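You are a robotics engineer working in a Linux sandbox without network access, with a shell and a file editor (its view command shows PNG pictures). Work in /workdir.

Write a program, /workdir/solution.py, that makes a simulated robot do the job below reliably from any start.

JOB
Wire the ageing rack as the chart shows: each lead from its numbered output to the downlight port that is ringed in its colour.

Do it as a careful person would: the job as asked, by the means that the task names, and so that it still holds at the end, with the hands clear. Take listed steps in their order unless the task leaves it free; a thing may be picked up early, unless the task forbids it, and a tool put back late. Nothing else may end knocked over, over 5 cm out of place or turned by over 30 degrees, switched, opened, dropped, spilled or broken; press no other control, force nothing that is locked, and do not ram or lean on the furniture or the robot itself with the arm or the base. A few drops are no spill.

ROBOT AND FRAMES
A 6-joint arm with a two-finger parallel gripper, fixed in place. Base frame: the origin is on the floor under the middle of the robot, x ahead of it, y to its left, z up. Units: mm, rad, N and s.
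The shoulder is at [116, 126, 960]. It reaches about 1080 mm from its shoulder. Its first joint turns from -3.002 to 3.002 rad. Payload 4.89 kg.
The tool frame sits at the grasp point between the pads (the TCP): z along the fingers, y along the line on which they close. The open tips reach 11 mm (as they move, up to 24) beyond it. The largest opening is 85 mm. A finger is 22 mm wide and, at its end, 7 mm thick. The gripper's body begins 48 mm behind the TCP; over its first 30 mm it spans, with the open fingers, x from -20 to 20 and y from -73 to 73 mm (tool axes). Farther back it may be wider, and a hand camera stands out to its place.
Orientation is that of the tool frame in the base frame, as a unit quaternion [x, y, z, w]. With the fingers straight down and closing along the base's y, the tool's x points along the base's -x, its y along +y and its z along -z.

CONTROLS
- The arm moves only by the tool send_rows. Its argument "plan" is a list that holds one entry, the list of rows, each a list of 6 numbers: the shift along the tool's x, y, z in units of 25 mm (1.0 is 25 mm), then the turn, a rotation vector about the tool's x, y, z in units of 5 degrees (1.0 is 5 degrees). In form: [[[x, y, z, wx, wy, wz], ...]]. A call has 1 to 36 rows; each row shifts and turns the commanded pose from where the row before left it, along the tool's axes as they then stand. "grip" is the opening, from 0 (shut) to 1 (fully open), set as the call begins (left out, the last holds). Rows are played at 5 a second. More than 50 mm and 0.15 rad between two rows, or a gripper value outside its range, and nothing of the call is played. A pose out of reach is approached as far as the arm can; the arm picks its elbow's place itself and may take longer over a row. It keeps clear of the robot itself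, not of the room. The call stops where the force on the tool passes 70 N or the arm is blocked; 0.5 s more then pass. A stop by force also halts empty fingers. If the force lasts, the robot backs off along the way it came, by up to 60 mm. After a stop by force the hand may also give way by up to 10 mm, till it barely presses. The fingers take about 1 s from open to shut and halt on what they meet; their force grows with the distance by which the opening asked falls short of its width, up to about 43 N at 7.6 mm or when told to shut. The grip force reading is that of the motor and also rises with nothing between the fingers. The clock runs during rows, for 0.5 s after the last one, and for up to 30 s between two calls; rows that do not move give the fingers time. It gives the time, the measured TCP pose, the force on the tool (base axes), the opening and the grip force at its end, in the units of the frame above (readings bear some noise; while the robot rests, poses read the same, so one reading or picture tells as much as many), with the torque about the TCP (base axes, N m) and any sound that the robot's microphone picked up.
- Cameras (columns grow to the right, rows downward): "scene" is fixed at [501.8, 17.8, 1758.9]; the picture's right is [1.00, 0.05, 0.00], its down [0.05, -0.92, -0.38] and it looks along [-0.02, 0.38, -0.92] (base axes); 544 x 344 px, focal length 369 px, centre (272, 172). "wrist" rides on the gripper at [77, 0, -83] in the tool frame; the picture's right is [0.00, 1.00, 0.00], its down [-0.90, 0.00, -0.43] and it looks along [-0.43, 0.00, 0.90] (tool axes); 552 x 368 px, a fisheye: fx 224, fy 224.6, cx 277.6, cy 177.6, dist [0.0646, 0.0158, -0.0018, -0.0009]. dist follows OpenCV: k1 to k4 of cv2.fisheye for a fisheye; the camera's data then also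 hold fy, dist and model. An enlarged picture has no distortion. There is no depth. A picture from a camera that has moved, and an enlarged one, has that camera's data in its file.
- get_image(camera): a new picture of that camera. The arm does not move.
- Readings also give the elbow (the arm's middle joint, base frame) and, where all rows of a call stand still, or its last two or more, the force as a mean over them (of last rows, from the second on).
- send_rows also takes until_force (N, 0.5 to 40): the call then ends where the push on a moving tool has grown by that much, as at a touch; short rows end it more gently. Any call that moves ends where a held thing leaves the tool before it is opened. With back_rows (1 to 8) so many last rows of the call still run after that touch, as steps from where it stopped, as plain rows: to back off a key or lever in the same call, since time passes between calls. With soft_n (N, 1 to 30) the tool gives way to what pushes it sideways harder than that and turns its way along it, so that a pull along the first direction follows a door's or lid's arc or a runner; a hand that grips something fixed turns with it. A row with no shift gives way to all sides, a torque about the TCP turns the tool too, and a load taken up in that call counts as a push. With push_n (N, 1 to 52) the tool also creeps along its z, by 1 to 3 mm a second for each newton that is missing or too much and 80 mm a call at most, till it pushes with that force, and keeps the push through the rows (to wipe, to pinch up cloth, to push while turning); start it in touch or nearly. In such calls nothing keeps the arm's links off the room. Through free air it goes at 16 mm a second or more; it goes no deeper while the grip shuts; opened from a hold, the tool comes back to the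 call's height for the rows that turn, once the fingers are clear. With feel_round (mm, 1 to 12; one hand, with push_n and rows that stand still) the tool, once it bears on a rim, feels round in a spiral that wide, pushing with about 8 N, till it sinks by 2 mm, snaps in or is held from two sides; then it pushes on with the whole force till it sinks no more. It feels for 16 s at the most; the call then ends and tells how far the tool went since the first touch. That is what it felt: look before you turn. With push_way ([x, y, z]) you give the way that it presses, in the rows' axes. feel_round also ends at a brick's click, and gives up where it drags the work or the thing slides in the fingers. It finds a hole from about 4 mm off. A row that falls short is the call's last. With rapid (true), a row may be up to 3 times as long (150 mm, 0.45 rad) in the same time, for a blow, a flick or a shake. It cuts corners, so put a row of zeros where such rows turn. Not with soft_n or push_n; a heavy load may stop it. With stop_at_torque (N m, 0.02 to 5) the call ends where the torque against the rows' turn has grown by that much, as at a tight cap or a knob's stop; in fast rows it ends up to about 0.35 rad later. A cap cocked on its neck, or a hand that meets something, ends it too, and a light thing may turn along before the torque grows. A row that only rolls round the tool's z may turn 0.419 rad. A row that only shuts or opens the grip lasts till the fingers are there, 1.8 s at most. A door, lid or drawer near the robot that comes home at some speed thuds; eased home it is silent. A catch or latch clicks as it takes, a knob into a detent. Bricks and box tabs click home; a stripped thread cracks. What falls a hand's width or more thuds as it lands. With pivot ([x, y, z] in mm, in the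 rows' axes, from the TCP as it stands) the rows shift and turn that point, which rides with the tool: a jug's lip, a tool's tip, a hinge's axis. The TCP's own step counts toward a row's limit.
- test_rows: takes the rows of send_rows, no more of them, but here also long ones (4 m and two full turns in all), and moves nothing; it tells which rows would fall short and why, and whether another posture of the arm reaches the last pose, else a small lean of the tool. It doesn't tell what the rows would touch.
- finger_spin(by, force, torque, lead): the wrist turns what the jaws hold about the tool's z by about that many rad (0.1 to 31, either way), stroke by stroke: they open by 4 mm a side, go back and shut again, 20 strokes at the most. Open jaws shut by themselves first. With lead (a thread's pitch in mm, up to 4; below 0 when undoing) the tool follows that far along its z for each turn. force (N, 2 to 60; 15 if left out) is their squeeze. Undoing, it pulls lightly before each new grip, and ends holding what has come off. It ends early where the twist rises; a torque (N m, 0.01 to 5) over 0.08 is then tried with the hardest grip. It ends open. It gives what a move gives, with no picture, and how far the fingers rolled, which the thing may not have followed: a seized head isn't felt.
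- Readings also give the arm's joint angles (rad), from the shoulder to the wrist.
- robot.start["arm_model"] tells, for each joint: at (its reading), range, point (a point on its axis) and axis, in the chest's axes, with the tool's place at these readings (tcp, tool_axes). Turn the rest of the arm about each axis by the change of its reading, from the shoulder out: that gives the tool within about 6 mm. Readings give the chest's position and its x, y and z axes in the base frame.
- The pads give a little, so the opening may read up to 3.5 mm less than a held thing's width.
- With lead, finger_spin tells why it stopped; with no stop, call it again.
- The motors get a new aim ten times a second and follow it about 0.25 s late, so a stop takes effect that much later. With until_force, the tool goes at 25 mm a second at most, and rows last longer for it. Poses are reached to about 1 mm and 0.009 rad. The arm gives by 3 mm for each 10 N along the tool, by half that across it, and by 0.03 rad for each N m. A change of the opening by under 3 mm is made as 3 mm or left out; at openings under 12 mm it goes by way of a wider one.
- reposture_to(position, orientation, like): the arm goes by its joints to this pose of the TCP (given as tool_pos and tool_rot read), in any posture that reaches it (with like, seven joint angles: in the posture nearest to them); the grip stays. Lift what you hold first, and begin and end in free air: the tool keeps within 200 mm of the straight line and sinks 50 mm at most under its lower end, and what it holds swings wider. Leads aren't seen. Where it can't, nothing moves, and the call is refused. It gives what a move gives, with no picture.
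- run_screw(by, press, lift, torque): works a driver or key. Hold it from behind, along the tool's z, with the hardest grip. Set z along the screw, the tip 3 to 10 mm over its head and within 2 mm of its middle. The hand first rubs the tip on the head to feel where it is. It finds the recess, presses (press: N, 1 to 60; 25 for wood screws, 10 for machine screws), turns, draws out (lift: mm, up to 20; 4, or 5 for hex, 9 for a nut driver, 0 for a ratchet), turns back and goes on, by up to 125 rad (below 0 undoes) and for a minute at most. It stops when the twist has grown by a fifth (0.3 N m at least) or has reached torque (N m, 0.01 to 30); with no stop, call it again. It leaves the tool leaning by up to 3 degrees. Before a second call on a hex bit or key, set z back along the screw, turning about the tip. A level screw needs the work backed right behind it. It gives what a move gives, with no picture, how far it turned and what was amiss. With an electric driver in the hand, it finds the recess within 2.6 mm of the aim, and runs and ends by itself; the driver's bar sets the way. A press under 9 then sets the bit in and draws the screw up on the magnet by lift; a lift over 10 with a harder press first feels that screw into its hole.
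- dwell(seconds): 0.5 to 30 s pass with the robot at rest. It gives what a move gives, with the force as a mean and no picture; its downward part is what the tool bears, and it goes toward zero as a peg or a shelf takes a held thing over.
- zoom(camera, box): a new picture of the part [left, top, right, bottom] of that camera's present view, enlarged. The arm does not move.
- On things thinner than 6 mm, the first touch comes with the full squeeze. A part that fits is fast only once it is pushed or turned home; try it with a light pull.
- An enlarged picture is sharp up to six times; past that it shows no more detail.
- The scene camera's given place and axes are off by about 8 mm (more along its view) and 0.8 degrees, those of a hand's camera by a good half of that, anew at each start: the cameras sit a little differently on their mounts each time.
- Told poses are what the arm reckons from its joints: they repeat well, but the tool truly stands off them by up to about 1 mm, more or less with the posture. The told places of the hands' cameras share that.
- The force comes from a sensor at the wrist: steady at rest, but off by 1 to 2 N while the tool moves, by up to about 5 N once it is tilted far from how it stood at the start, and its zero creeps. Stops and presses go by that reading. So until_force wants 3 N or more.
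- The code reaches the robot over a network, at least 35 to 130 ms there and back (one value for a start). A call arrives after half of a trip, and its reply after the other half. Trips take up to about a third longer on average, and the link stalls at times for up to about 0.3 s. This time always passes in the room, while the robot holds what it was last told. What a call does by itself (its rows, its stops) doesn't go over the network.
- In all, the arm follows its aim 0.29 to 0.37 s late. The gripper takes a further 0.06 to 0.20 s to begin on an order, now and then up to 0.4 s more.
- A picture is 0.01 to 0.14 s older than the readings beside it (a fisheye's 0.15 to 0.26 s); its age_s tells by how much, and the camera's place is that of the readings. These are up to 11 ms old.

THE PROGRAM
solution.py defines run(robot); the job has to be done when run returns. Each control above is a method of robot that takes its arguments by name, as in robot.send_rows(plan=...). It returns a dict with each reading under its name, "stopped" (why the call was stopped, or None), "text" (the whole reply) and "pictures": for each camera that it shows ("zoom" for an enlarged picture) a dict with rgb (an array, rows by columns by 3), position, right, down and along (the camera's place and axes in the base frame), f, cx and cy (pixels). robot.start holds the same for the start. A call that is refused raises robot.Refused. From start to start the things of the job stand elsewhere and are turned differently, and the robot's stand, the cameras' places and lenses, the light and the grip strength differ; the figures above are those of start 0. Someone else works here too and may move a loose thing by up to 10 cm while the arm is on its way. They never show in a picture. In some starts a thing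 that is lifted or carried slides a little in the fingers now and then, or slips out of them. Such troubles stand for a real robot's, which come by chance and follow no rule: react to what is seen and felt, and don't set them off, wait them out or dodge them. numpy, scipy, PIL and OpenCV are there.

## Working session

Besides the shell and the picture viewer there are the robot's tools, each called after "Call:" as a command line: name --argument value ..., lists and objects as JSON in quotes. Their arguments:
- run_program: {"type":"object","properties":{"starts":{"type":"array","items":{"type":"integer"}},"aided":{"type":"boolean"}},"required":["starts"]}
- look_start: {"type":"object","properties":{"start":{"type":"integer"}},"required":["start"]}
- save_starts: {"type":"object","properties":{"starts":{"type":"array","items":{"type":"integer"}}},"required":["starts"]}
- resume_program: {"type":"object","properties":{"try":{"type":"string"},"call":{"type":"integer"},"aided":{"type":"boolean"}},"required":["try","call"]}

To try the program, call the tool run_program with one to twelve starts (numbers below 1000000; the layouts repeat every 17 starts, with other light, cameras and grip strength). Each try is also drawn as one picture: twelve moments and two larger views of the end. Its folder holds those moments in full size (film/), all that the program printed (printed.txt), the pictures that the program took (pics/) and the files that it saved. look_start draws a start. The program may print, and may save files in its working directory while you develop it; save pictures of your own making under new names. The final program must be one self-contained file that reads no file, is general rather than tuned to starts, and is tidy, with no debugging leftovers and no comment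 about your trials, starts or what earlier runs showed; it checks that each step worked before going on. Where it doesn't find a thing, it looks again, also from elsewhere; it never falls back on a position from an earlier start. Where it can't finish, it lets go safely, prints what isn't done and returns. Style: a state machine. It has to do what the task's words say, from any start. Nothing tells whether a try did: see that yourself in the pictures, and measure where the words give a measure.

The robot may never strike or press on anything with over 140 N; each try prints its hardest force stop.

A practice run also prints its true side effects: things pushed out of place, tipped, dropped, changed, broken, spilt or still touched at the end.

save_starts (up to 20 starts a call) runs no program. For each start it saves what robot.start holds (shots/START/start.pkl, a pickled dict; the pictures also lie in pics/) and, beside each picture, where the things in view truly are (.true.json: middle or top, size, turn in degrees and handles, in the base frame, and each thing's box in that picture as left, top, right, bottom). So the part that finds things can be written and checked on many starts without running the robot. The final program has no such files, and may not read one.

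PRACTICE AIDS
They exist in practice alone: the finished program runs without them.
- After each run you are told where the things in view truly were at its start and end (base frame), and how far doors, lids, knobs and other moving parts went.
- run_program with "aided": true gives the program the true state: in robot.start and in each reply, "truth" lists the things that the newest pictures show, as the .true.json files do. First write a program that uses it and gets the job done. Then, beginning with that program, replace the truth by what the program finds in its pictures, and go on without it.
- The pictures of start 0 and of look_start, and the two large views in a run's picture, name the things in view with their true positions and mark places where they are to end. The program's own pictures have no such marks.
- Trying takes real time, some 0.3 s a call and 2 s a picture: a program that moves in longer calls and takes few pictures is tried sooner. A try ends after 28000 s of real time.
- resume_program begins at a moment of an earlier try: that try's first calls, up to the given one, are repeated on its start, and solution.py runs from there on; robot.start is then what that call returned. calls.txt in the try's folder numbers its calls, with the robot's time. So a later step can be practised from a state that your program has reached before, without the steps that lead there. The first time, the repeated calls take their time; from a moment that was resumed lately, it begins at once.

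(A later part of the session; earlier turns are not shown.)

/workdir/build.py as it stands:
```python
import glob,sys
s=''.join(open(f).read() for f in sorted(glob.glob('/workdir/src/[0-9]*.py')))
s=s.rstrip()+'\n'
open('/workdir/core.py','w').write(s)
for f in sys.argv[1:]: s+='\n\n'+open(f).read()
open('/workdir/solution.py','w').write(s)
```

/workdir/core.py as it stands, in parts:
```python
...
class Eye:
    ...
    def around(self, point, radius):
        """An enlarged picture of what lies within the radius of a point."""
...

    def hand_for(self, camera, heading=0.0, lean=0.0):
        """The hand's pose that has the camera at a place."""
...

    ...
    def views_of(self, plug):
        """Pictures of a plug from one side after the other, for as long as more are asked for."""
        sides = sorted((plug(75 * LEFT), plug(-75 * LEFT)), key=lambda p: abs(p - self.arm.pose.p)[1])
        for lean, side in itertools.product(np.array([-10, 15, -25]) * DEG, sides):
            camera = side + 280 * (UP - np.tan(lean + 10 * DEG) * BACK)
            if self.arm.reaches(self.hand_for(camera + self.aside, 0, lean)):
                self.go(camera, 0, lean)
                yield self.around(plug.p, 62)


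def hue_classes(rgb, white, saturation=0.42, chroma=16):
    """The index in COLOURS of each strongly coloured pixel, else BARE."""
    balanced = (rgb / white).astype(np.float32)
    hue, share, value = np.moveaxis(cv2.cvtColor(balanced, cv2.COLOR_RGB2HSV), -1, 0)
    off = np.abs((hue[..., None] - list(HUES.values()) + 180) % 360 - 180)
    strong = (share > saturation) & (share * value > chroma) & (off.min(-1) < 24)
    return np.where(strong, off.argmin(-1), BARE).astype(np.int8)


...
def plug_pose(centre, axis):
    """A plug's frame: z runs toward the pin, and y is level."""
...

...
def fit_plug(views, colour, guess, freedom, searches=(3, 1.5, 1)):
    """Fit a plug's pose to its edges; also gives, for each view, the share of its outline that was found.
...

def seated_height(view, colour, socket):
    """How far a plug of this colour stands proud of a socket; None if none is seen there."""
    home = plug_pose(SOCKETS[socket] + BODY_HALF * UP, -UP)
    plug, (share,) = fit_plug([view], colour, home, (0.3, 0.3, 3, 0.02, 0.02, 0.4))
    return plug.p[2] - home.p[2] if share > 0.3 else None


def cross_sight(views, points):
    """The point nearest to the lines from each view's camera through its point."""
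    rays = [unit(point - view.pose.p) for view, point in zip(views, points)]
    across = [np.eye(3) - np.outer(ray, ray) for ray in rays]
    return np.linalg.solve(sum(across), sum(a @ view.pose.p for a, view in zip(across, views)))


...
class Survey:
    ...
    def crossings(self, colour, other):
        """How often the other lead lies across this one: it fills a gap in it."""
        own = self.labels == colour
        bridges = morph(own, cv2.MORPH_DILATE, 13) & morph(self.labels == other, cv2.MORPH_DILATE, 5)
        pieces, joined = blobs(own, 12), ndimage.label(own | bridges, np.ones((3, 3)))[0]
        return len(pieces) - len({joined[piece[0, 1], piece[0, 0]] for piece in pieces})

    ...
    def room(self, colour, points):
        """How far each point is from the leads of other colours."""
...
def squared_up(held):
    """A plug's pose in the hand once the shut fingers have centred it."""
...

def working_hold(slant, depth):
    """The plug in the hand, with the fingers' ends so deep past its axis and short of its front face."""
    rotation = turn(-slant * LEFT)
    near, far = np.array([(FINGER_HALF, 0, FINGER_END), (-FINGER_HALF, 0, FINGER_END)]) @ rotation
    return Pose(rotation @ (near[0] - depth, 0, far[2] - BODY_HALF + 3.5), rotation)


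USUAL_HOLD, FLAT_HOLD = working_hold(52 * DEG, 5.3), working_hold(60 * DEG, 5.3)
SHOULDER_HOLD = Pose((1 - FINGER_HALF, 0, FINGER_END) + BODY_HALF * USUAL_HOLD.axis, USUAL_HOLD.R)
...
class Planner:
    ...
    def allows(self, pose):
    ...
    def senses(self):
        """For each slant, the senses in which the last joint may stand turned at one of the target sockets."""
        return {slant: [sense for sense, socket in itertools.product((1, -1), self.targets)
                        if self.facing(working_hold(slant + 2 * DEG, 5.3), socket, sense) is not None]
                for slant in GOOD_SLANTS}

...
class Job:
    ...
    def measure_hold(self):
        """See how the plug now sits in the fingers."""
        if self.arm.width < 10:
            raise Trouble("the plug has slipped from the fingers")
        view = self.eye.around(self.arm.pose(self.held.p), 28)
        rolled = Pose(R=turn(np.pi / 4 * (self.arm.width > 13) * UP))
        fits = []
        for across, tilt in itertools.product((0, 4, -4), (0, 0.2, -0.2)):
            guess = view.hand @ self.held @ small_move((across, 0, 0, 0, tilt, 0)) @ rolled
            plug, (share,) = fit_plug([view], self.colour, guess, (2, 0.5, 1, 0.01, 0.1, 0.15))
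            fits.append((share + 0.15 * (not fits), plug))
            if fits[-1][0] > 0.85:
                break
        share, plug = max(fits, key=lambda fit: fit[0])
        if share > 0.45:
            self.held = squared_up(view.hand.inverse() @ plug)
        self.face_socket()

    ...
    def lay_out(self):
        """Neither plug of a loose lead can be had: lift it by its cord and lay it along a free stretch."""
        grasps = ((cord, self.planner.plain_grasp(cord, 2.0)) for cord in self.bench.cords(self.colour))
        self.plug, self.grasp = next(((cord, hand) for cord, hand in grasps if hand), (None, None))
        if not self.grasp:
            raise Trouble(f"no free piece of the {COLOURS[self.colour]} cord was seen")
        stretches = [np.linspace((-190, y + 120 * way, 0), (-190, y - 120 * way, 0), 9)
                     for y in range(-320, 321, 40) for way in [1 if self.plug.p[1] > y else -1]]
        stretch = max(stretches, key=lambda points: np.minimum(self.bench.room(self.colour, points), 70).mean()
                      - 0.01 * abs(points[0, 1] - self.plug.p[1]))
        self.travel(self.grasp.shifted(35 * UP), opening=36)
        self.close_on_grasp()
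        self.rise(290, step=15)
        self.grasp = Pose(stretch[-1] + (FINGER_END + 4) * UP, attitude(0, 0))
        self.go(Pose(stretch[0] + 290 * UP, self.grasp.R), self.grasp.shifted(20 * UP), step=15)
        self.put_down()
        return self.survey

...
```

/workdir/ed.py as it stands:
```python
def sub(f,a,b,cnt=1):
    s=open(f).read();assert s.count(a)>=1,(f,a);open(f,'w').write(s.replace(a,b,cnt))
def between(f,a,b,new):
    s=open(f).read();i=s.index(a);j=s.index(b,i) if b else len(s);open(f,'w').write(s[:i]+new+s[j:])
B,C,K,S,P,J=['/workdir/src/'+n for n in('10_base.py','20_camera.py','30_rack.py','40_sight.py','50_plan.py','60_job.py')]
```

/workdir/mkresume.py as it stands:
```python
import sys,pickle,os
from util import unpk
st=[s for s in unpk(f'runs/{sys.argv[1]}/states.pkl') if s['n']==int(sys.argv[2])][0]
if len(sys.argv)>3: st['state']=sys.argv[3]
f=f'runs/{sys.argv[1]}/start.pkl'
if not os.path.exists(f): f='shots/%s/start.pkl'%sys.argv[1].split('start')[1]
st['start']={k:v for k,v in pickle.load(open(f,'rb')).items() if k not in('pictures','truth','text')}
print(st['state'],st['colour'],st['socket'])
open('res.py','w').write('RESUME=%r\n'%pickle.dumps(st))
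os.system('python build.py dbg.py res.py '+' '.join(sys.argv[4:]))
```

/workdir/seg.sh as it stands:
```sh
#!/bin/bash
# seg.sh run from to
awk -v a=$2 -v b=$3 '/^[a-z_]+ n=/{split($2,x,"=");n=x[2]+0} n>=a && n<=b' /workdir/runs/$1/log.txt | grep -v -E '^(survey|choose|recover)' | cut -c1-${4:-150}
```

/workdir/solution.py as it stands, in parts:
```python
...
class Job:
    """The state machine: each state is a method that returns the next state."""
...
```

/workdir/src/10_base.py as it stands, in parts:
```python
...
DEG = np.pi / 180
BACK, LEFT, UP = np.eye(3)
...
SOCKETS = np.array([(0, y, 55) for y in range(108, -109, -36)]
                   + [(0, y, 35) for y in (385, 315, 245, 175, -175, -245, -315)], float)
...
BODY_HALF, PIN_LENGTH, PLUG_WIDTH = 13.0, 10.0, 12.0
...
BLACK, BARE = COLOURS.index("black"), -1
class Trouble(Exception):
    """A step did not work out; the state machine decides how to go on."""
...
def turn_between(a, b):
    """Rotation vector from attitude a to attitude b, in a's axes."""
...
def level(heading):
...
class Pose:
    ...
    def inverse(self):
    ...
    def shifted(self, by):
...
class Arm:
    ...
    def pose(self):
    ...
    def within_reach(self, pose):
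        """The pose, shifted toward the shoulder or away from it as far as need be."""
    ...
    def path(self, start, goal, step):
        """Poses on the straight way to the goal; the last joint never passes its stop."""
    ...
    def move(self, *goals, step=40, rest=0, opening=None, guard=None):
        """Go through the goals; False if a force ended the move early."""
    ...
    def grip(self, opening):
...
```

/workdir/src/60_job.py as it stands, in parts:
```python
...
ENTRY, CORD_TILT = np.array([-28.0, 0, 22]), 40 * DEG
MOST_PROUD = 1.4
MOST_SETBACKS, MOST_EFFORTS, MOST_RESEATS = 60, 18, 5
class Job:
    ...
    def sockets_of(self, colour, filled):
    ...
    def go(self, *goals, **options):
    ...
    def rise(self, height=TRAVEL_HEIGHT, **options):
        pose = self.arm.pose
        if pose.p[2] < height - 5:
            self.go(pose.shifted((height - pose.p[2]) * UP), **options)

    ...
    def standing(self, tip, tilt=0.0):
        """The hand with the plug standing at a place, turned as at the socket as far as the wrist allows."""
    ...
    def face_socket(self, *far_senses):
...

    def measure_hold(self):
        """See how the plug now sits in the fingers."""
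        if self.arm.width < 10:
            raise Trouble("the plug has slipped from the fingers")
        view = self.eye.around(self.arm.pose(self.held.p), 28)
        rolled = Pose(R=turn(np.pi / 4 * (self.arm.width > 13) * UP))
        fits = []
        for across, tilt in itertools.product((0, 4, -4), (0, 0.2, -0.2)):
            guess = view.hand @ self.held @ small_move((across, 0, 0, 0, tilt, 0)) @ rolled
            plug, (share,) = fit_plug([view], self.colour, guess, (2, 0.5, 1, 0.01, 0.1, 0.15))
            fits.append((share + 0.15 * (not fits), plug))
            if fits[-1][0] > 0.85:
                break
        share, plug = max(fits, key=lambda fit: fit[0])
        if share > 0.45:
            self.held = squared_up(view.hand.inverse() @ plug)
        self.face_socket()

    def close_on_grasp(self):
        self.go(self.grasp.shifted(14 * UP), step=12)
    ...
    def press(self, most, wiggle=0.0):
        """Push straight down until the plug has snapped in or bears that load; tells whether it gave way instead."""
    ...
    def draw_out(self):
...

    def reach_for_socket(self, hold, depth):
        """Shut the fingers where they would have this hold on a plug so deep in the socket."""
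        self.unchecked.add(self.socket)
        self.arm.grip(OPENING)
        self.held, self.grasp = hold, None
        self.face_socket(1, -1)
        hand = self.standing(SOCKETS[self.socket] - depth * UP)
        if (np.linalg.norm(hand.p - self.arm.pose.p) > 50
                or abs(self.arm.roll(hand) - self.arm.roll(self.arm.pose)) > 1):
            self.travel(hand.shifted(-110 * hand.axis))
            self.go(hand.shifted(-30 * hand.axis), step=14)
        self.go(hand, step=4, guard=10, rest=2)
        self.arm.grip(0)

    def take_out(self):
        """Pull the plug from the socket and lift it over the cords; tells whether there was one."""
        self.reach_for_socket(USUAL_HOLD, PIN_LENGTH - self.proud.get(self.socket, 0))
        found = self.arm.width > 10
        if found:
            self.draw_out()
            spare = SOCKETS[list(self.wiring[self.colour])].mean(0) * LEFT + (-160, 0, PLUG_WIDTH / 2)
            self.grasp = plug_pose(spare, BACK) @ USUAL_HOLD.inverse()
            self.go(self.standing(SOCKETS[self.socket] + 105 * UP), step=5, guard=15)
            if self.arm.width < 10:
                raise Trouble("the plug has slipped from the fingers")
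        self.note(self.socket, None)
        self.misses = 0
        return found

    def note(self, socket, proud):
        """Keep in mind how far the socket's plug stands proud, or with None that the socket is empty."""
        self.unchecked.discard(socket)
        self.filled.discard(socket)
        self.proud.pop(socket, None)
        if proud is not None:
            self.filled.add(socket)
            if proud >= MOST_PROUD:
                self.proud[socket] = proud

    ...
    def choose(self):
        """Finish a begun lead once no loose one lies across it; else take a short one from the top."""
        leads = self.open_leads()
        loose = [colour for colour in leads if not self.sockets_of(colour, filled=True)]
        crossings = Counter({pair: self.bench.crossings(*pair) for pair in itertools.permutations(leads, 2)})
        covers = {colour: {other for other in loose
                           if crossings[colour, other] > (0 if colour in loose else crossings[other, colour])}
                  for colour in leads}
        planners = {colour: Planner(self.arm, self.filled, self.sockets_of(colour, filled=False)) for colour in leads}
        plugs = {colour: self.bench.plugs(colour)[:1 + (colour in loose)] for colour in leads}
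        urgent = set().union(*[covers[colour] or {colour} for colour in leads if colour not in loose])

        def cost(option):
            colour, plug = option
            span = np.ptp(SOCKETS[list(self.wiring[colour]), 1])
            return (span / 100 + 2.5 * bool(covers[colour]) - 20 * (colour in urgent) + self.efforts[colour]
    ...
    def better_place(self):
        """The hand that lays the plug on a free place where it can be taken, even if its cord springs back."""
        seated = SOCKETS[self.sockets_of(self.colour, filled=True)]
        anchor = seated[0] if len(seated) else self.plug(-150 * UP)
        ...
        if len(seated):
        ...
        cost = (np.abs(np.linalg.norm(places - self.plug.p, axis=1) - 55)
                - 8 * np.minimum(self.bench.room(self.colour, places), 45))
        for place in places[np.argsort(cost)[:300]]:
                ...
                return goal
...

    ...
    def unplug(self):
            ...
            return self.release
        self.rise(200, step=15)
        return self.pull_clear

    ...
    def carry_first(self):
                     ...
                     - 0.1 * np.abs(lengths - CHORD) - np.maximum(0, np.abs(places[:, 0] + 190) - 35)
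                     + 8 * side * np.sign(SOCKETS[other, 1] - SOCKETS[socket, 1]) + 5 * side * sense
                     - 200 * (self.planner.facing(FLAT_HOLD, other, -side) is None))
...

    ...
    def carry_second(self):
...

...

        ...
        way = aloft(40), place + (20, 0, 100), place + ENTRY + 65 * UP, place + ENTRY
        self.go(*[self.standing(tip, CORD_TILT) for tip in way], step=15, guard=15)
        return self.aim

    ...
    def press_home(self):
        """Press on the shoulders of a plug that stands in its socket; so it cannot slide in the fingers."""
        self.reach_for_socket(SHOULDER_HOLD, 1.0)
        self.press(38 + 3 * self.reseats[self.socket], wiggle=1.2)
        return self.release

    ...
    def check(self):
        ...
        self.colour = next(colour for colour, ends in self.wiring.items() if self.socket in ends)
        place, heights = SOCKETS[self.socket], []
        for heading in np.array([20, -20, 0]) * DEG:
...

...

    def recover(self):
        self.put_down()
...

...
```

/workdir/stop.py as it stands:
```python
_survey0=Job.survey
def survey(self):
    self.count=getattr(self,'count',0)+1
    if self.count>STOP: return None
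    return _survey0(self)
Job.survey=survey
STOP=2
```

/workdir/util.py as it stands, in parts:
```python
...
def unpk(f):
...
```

View /workdir/pics/t.png

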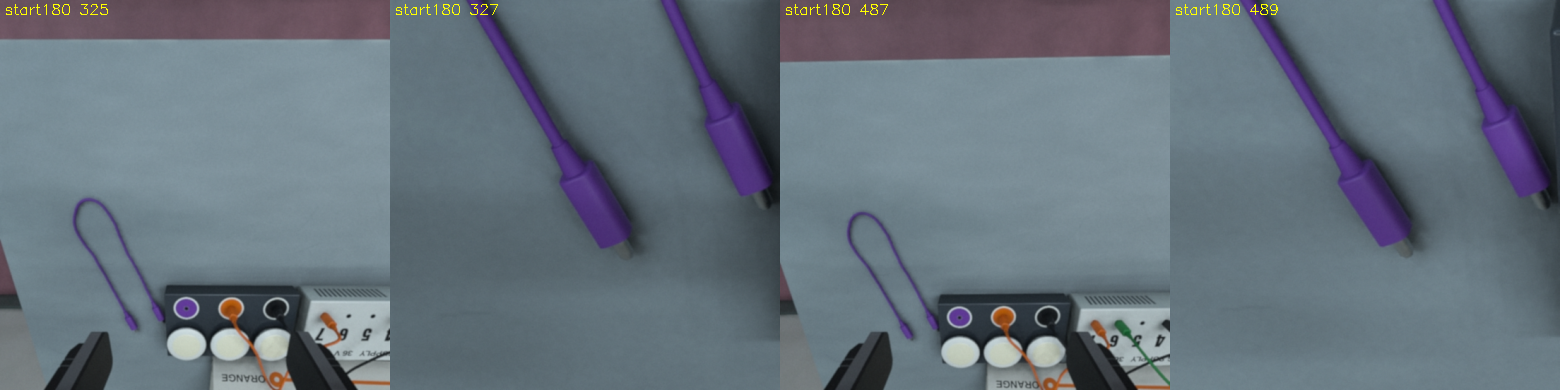

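```bash
cd /workdir && cat > t2.py <<'E'
import re,glob
o=[]
for d in sorted(glob.glob('runs/01[26]*')):
    best=None
    for l in open(d+'/log.txt'):
        if not l.startswith(' '): c=l.split();best=0
        m=re.match(r'   fit \[(\d+)\] \[(.*?)\] h\S+ p\S+ \[(.*?)\]',l)
        if m: best=max(best,float(m[3]));n=m[1]
        if l.startswith('   hold'): o.append((best,d[5:8]+d[-3:],n,c[3]))
o.sort();print(len(o),o[:14])
E
python t2.py; cat > e1.py <<'E'
from ed import *
between(S,"def seated_height","def cross_sight",'''def seated_height(view, colour, socket):
    """How much of a plug of this colour is seen standing in the socket, and how far proud it stands."""
    home = plug_pose(SOCKETS[socket] + BODY_HALF * UP, -UP)
    fits = [fit_plug([view], colour, home.shifted(proud * UP), (0.3, 0.3, 1.5, 0.02, 0.02, 0.4), (1.5, 1))
            for proud in (0.3, 3, 5.5)]
    return max((share, plug.p[2] - home.p[2]) for plug, (share,) in fits)


''')
between(C,"            camera = side + 280","\n\ndef hue_classes",'''            self.go(side + 280 * (UP - np.tan(lean + 10 * DEG) * BACK), 0, lean)
            yield self.around(plug.p, 62)
''')
sub(P,'''def working_hold(slant, depth):
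    """The plug in the hand, with the fingers' ends so deep past its axis and short of its front face."""''','''def working_hold(slant, depth=5.3, short=3.5):
    """The plug in the hand, with the fingers' ends so deep past its axis and so far short of its front face."""''')
sub(P,"far[2] - BODY_HALF + 3.5)","far[2] - BODY_HALF + short)")
sub(P,"USUAL_HOLD, FLAT_HOLD = working_hold(52 * DEG, 5.3), working_hold(60 * DEG, 5.3)","USUAL_HOLD, FLAT_HOLD, HIGH_HOLD = working_hold(52 * DEG), working_hold(60 * DEG), working_hold(52 * DEG, 11, 10)")
sub(P,"working_hold(slant + 2 * DEG, 5.3)","working_hold(slant + 2 * DEG)")
sub(J,'''    def reach_for_socket(self, hold, depth):
        """Shut the fingers where''','''    def reach_for_socket(self, hold, depth, opening=0):
        """Close the fingers where''')
sub(J,'''        self.go(hand, step=4, guard=10, rest=2)
        self.arm.grip(0)
''','''        if not self.arm.move(hand, step=4, guard=12, rest=2):
            if np.linalg.norm(hand.p - self.arm.pose.p) > 8:
                raise Trouble("something keeps the fingers from the socket")
            self.held = squared_up(self.arm.pose.inverse() @ hand @ hold)
        self.arm.grip(opening)
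''')
between(J,"    def take_out(self)","    def note(self",'''    def take_out(self):
        """Pull the plug from the socket; tells whether there was one."""
        self.reach_for_socket(HIGH_HOLD, PIN_LENGTH - self.proud.get(self.socket, 0))
        found = self.arm.width > 10
        if found:
            self.draw_out()
            self.keep_hold()
            spare = SOCKETS[list(self.wiring[self.colour])].mean(0) * LEFT + (-160, 0, PLUG_WIDTH / 2)
            self.grasp = plug_pose(spare, BACK) @ USUAL_HOLD.inverse()
        self.note(self.socket, None)
        self.misses = 0
        return found

''')
sub(J,'''    def measure_hold(self):
        """See how the plug now sits in the fingers."""
        if self.arm.width < 10:
            raise Trouble("the plug has slipped from the fingers")
''','''    def keep_hold(self):
        if self.arm.width < 10:
            raise Trouble("the plug has slipped from the fingers")

    def measure_hold(self):
        """See how the plug now sits in the fingers."""
        self.keep_hold()
''')
sub(J,'''        if self.arm.width < 10:
            raise Trouble("the plug has slipped from the fingers")
        place = SOCKETS''','''        self.keep_hold()
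        place = SOCKETS''')
sub(J,'''            self.held = squared_up(view.hand.inverse() @ plug)
        self.face_socket()''','''            self.held = squared_up(view.hand.inverse() @ plug)
        elif self.efforts[self.colour] < MOST_EFFORTS / 2:
            raise Trouble("the plug is not seen clearly in the fingers")
        self.face_socket()''')
sub(J,'''        self.reach_for_socket(SHOULDER_HOLD, 1.0)
        self.press(38 + 3 * self.reseats[self.socket], wiggle=1.2)''','''        opening, wiggle = ((6, 0.0), (0, 1.2))[self.reseats[self.socket] % 2]
        self.reach_for_socket(SHOULDER_HOLD, 3, opening)
        self.press(38 + 3 * self.reseats[self.socket], wiggle)''')
between(J,"        place, heights = SOCKETS[self.socket], []","    def recover",'''        place, (share, proud) = SOCKETS[self.socket], (0.3, MOST_PROUD)
        for heading in np.array([20, -20, 0, 35, -35]) * DEG:
            hand = self.eye.hand_for(place - 200 * level(heading) + 70 * UP, heading, 55 * DEG)
            if share < (0.55 if proud < MOST_PROUD else 0.8) and self.planner.allows(hand):
                (self.go if np.linalg.norm(turn_between(hand.R, self.arm.pose.R)) < 1.3 else self.travel)(hand, rest=2)
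                view = self.eye.around(place + 15 * UP, 30)
                share, proud = max((share, proud), seated_height(view, self.colour, self.socket))
        self.note(self.socket, proud)
        return self.reseat if self.socket in self.proud and self.reseats[self.socket] < MOST_RESEATS else self.review

    def reseat(self):
        """A plug stands proud: take it out, draw any cord under it off the rack with the pin, and plug it in anew."""
        self.reseats[self.socket] += 1
        if not self.take_out():
            return self.release
        place = SOCKETS[self.socket]
        if self.reseats[self.socket] % 2:
            self.go(*[self.standing(place + at) for at in ((0, 0, 3), (-55, 0, 3), (-55, 0, 100))], step=5, guard=15)
            return self.approach
        self.go(self.standing(place + 100 * UP), step=5, guard=15)
        return self.carry_second if self.sockets_of(self.colour, filled=True) else self.approach

''')
sub(J,"        self.rise(200, step=15)\n        return self.pull_clear","        self.rise(200, step=5, guard=15)\n        return self.pull_clear")
sub(J,"- 8 * np.minimum(self.bench.room(self.colour, places), 45))","- 8 * np.minimum(self.bench.room(self.colour if len(seated) else None, places), 45))")
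sub(J,"+ 8 * side * np.sign","+ 17 * side * np.sign")
sub(J,"self.go(*[self.standing(tip, CORD_TILT) for tip in way]","self.go(*[self.arm.within_reach(self.standing(tip, CORD_TILT)) for tip in way]")
sub(J,"            self.go(pose.shifted((height - pose.p[2]) * UP), **options)","            self.go(pose.shifted((height - pose.p[2]) * UP), **options)")
sub(J,'''        covers = {colour: {other for other in loose
                           if crossings[colour, other] > (0 if colour in loose else crossings[other, colour])}
                  for colour in leads}''','''        for colour, other in itertools.product(set(leads) - set(loose), loose):
            # A begun lead was laid on top, and a colour under a black cord shows through in the picture.
            crossings[colour, other] -= crossings[colour, other] if colour == BLACK else crossings[other, colour]
        covers = {colour: {other for other in loose if crossings[colour, other] > 0} for colour in leads}''')
sub(J,"Counter({pair: self.bench.crossings(*pair) for pair in itertools.permutations(leads, 2)})","{pair: self.bench.crossings(*pair) for pair in itertools.product(leads, loose + leads)}".replace("loose + leads","leads"))
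sub(S,'''        own = self.labels == colour
        bridges''','''        if other == colour:
            return 0
        own = self.labels == colour
        bridges''')
E
python e1.py && sed -n '/def take_out/,/def note/p;/def unplug/,/def pull_clear/p' src/60_job.py
```

```text
351 [(0.43, '016177', '374', 'red'), (0.53, '012183', '702', 'purple'), (0.54, '016180', '224', 'orange'), (0.59, '016171', '221', 'black'), (0.6, '016183', '345', 'green'), (0.6, '016186', '224', 'black'), (0.62, '012183', '857', 'purple'), (0.63, '012186', '336', 'purple'), (0.64, '016171', '370', 'green'), (0.65, '012176', '396', 'yellow'), (0.65, '012186', '202', 'black'), (0.66, '012175', '369', 'green'), (0.66, '012185', '216', 'green'), (0.67, '012171', '198', 'black')]
    def take_out(self):
        """Pull the plug from the socket; tells whether there was one."""
        self.reach_for_socket(HIGH_HOLD, PIN_LENGTH - self.proud.get(self.socket, 0))
        found = self.arm.width > 10
        if found:
            self.draw_out()
            self.keep_hold()
            spare = SOCKETS[list(self.wiring[self.colour])].mean(0) * LEFT + (-160, 0, PLUG_WIDTH / 2)
            self.grasp = plug_pose(spare, BACK) @ USUAL_HOLD.inverse()
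        self.note(self.socket, None)
        self.misses = 0
        return found

    def note(self, socket, proud):
    def unplug(self):
        """A begun lead's loose end cannot be had: pull out its seated end, to begin the lead anew."""
        (self.socket,) = self.sockets_of(self.colour, filled=True)
        if not self.take_out():
            return self.release
        self.rise(200, step=5, guard=15)
        return self.pull_clear

    def pull_clear(self):
```

```bash
cd /workdir && cat > e1.py <<'E'
from ed import *
between(J,"        found = self.arm.width > 10\n","    def note(self",'''        self.note(self.socket, None)
        if self.arm.width < 10:
            return False
        self.unchecked.add(self.socket)
        self.draw_out()
        self.keep_hold()
        spare = SOCKETS[list(self.wiring[self.colour])].mean(0) * LEFT + (-160, 0, PLUG_WIDTH / 2)
        self.grasp, self.misses = plug_pose(spare, BACK) @ USUAL_HOLD.inverse(), 0
        return True

''')
sub(J,"        if share > 0.45:\n            self.held","        if share > 0.48:\n            self.held")
sub(J,"        self.rise(290, step=15)\n        self.grasp = Pose(stretch[-1]","        self.go(self.arm.within_reach(self.grasp.shifted(270 * UP)), step=15, guard=15)\n        self.grasp = Pose(stretch[-1]")
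E
python e1.py; sed -i 's/^STOP=.*/STOP=2\nJob.report=lambda s:0/' stop.py; python mkresume.py 016_start177 407 unplug stop.py; python - <<'E'
import sys;sys.path.insert(0,'/workdir')
from util import unpk
print([(s['state'],s['colour'],s['filled']) for s in unpk('/workdir/runs/016_start177/states.pkl') if s['n']==407])
E
```

```text
unplug None 0
[('choose', None, {0, 1, 2, 5, 6, 8, 9, 10, 12}), ('unplug', 0, {0, 1, 2, 5, 6, 8, 9, 10, 12})]
```

```bash
cd /workdir && sed -i 's/==int(sys.argv\[2\])\]\[0\]/==int(sys.argv[2])][-1]/' mkresume.py && python mkresume.py 016_start177 407 unplug stop.py && cat >> solution.py <<'E'
_u=Job.unplug
def unplug(self):
    c=self.colour;_survey0(self);self.colour=c
    return _u(self)
Job.unplug=unplug
E
```

```text
unplug 0 0
```

Call:
resume_program --try "016_start177" --call 407

```text
start 177: the program ran to its end; ended at 1130 s after 95 calls; force stops 0; side effects: ageing black lead is still touched; picture: runs/017_start177/film.png
truly, at the start (base frame, mm): red lead middle [377.0, 494.0, 743.0]; red plug middle [387.0, 618.0, 746.0], turned -15.0 degrees; red plug middle [433.0, 598.0, 746.0], turned -18.0 degrees; yellow lead middle [304.0, 614.0, 743.0]; yellow plug middle [329.0, 733.0, 746.0], turned -24.0 degrees; yellow plug middle [376.0, 711.0, 746.0], turned -24.0 degrees; blue lead middle [493.0, 352.0, 743.0]; blue plug middle [505.0, 472.0, 746.0], turned -21.0 degrees; blue plug middle [555.0, 456.0, 746.0], turned -18.0 degrees; green lead middle [444.0, 469.0, 744.0]; green plug middle [514.0, 569.0, 746.0], turned -48.0 degrees; green plug middle [549.0, 530.0, 746.0], turned -49.0 degrees; black lead middle [683.0, 210.0, 744.0]; black plug middle [705.0, 330.0, 746.0], turned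 -26.0 degrees; black plug middle [751.0, 307.0, 746.0], turned -26.0 degrees; orange lead middle [480.0, 287.0, 744.0]
truly, at the end (base frame, mm): red lead middle [478.0, 723.0, 826.0]; red plug middle [354.0, 800.0, 789.0], turned 143.0 degrees; red plug middle [550.0, 603.0, 808.0], turned -15.0 degrees; yellow lead middle [520.0, 675.0, 826.0]; yellow plug middle [403.0, 750.0, 788.0], turned -114.0 degrees; yellow plug middle [600.0, 552.0, 808.0], turned 139.0 degrees; blue lead middle [491.0, 617.0, 807.0]; blue plug middle [575.0, 578.0, 809.0], turned 118.0 degrees; green lead middle [635.0, 605.0, 834.0]; green plug middle [677.0, 476.0, 809.0], turned 136.0 degrees; green plug middle [502.0, 651.0, 788.0], turned 123.0 degrees; black lead middle [675.0, 217.0, 745.0]; black plug middle [706.0, 335.0, 746.0], turned -33.0 degrees; black plug middle [751.0, 307.0, 746.0], turned -26.0 degrees; orange lead middle [722.0, 375.0, 802.0]; orange plug middle [702.0, 451.0, 808.0], turned -50.0 degrees
filled 10 sim 1130 real 285 cpu 7
```

```bash
cd /workdir && python summ.py '017*'; ./seg.sh 017_start177 400 480 120 | grep -v -E '^(review|release)' | head -60
```

```text
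017_start177 
  RED UNPLUG@414 F420[-1.3,0.8,-9.6] <421 ['heard: pop']> CLEAR@423 c1 a0 c2 a7 
  PURPLE SHIFT@493
unplug n=414 t=919 red 
      d 10.5 [1.9 1.3 0.8] [ 0.1 -0. ] 13.1
      FORCE 420 [-1.3, 0.8, -9.6]
      d 8.6 [-0.4  1.5 -9.6] [ 0.2 -0.1] 13.1
      # 421  ['heard: pop']
      d 0.0 [2.5 1.3 0.2] [-0.1  0.1] 13.1
      d -4.2 [ 1.9  1.1 -0.2] [-0.   0.4] 13.1
pull_clear n=423 t=943 red 
carry_first n=424 t=958 red 
approach n=427 t=973 red 
   fit [429] [-96.  108.9 137.2] h119 p-88.4 [0.72] moved [-0.3 -0.   0.1] [ 0.1 -1.4  8.5]
   hold [-7.3 -0.  24.4] 52.9 w 13.1
aim n=429 t=977 red 0
      # 432 stopped in row 12: the force on the tool changed by as much as was asked; the commanded po []
      d 1.7 [ 1.1 -0.4  1.7] [-16.9  -0.1] 13.1
push n=435 t=991 red 0
      d 2.0 [0.1 0.1 8.3] [ 0.7 -0. ] 13.1
      d 4.7 [-1.6 -0.9 10.8] [-0.1 -0.7] 13.1
      # 438  ['heard: snap']
      d 9.9 [-1.4 -1.3 10.9] [-0.  -0.6] 13.1
      d 10.1 [-2.5 -0.7 18.6] [ 0.3 -0.5] 13.1
      d 10.2 [-0.4 -1.3  4. ] [ 0.1 -0.6] 13.1
check n=442 t=1002 red 
   fit [444] [ -0.  108.   68.3] h117 p-89.6 [0.88] moved [-0. -0.  0.] [  0.4  -0.1 -15.3]
   fit [444] [ -0.  108.   69.6] h111 p-89.6 [0.74] moved [-0.   0.   1.4] [  0.4  -0.1 -14.7]
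   fit [444] [ -0.  108.   72.5] h116 p-90.0 [0.53] moved [-0. -0.  1.] [  0.   -0.  -14.1]
locate n=451 t=1019 red 
   fit [453, 455] [-151.5  271.4    8.3] h131 p-11.8 [0.99, 1.0] moved [ 0.4 -0.2  0.2] [  1.    1.7 -12.7]
pick n=455 t=1027 red 
   fit [457] [-151.8  271.4    8.5] h132 p-11.5 [0.79] moved [-0.3  0.1  0.2] [-0.2 -0.4 -1.1]
carry_second n=461 t=1040 red 
   fit [463] [-131.1  385.7  157.7] h1 p-88.0 [0.87] moved [-0.8 -0.2  0.1] [-0.1  2.  -4.4]
   hold [-0.  -0.  23.5] 50.7 w 12.7
aim n=464 t=1062 red 7
      # 467 stopped in row 9: the force on the tool changed by as much as was asked; the commanded pos []
      d 0.7 [1.5 0.1 1.3] [-16.9  -0.7] 12.7
push n=470 t=1076 red 7
      d 2.2 [0.5 0.6 6.2] [ 0.6 -0.1] 12.7
      d 3.9 [ 0.  -0.7 10.8] [ 1.  -0.6] 12.7
      d 5.0 [ 1.1 -1.8 16.4] [ 1.5 -0.5] 12.7
      d 5.8 [ 2.1 -1.8 20.6] [ 1.5 -0.4] 12.3
      # 475  ['heard: snap']
      d 9.9 [ 0.4 -1.6 23.8] [ 1.2 -0.7] 12.3
      d 10.0 [-0.6 -2.1 30.9] [ 1.2 -0.5] 12.3
      d 10.0 [1.7 0.1 3.7] [ 0.5 -0.4] 12.3
check n=480 t=1091 red 
   fit [482] [  0.2 384.6  48.1] h114 p-89.2 [0.72] moved [0.2 0.4 0.2] [  0.7  -0.2 -12. ]
   fit [482] [  0.2 384.5  50.2] h111 p-89.1 [0.66] moved [0.2 0.5 0.8] [  0.9  -0.2 -11.2]
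   fit [482] [  0.2 384.5  53. ] h111 p-89.6 [0.61] moved [0.2 0.5 0.5] [  0.4  -0.1 -10.7]
```

```bash
cd /workdir && python build.py dbg.py && python -c "import solution"
```

```text
(no output)
```

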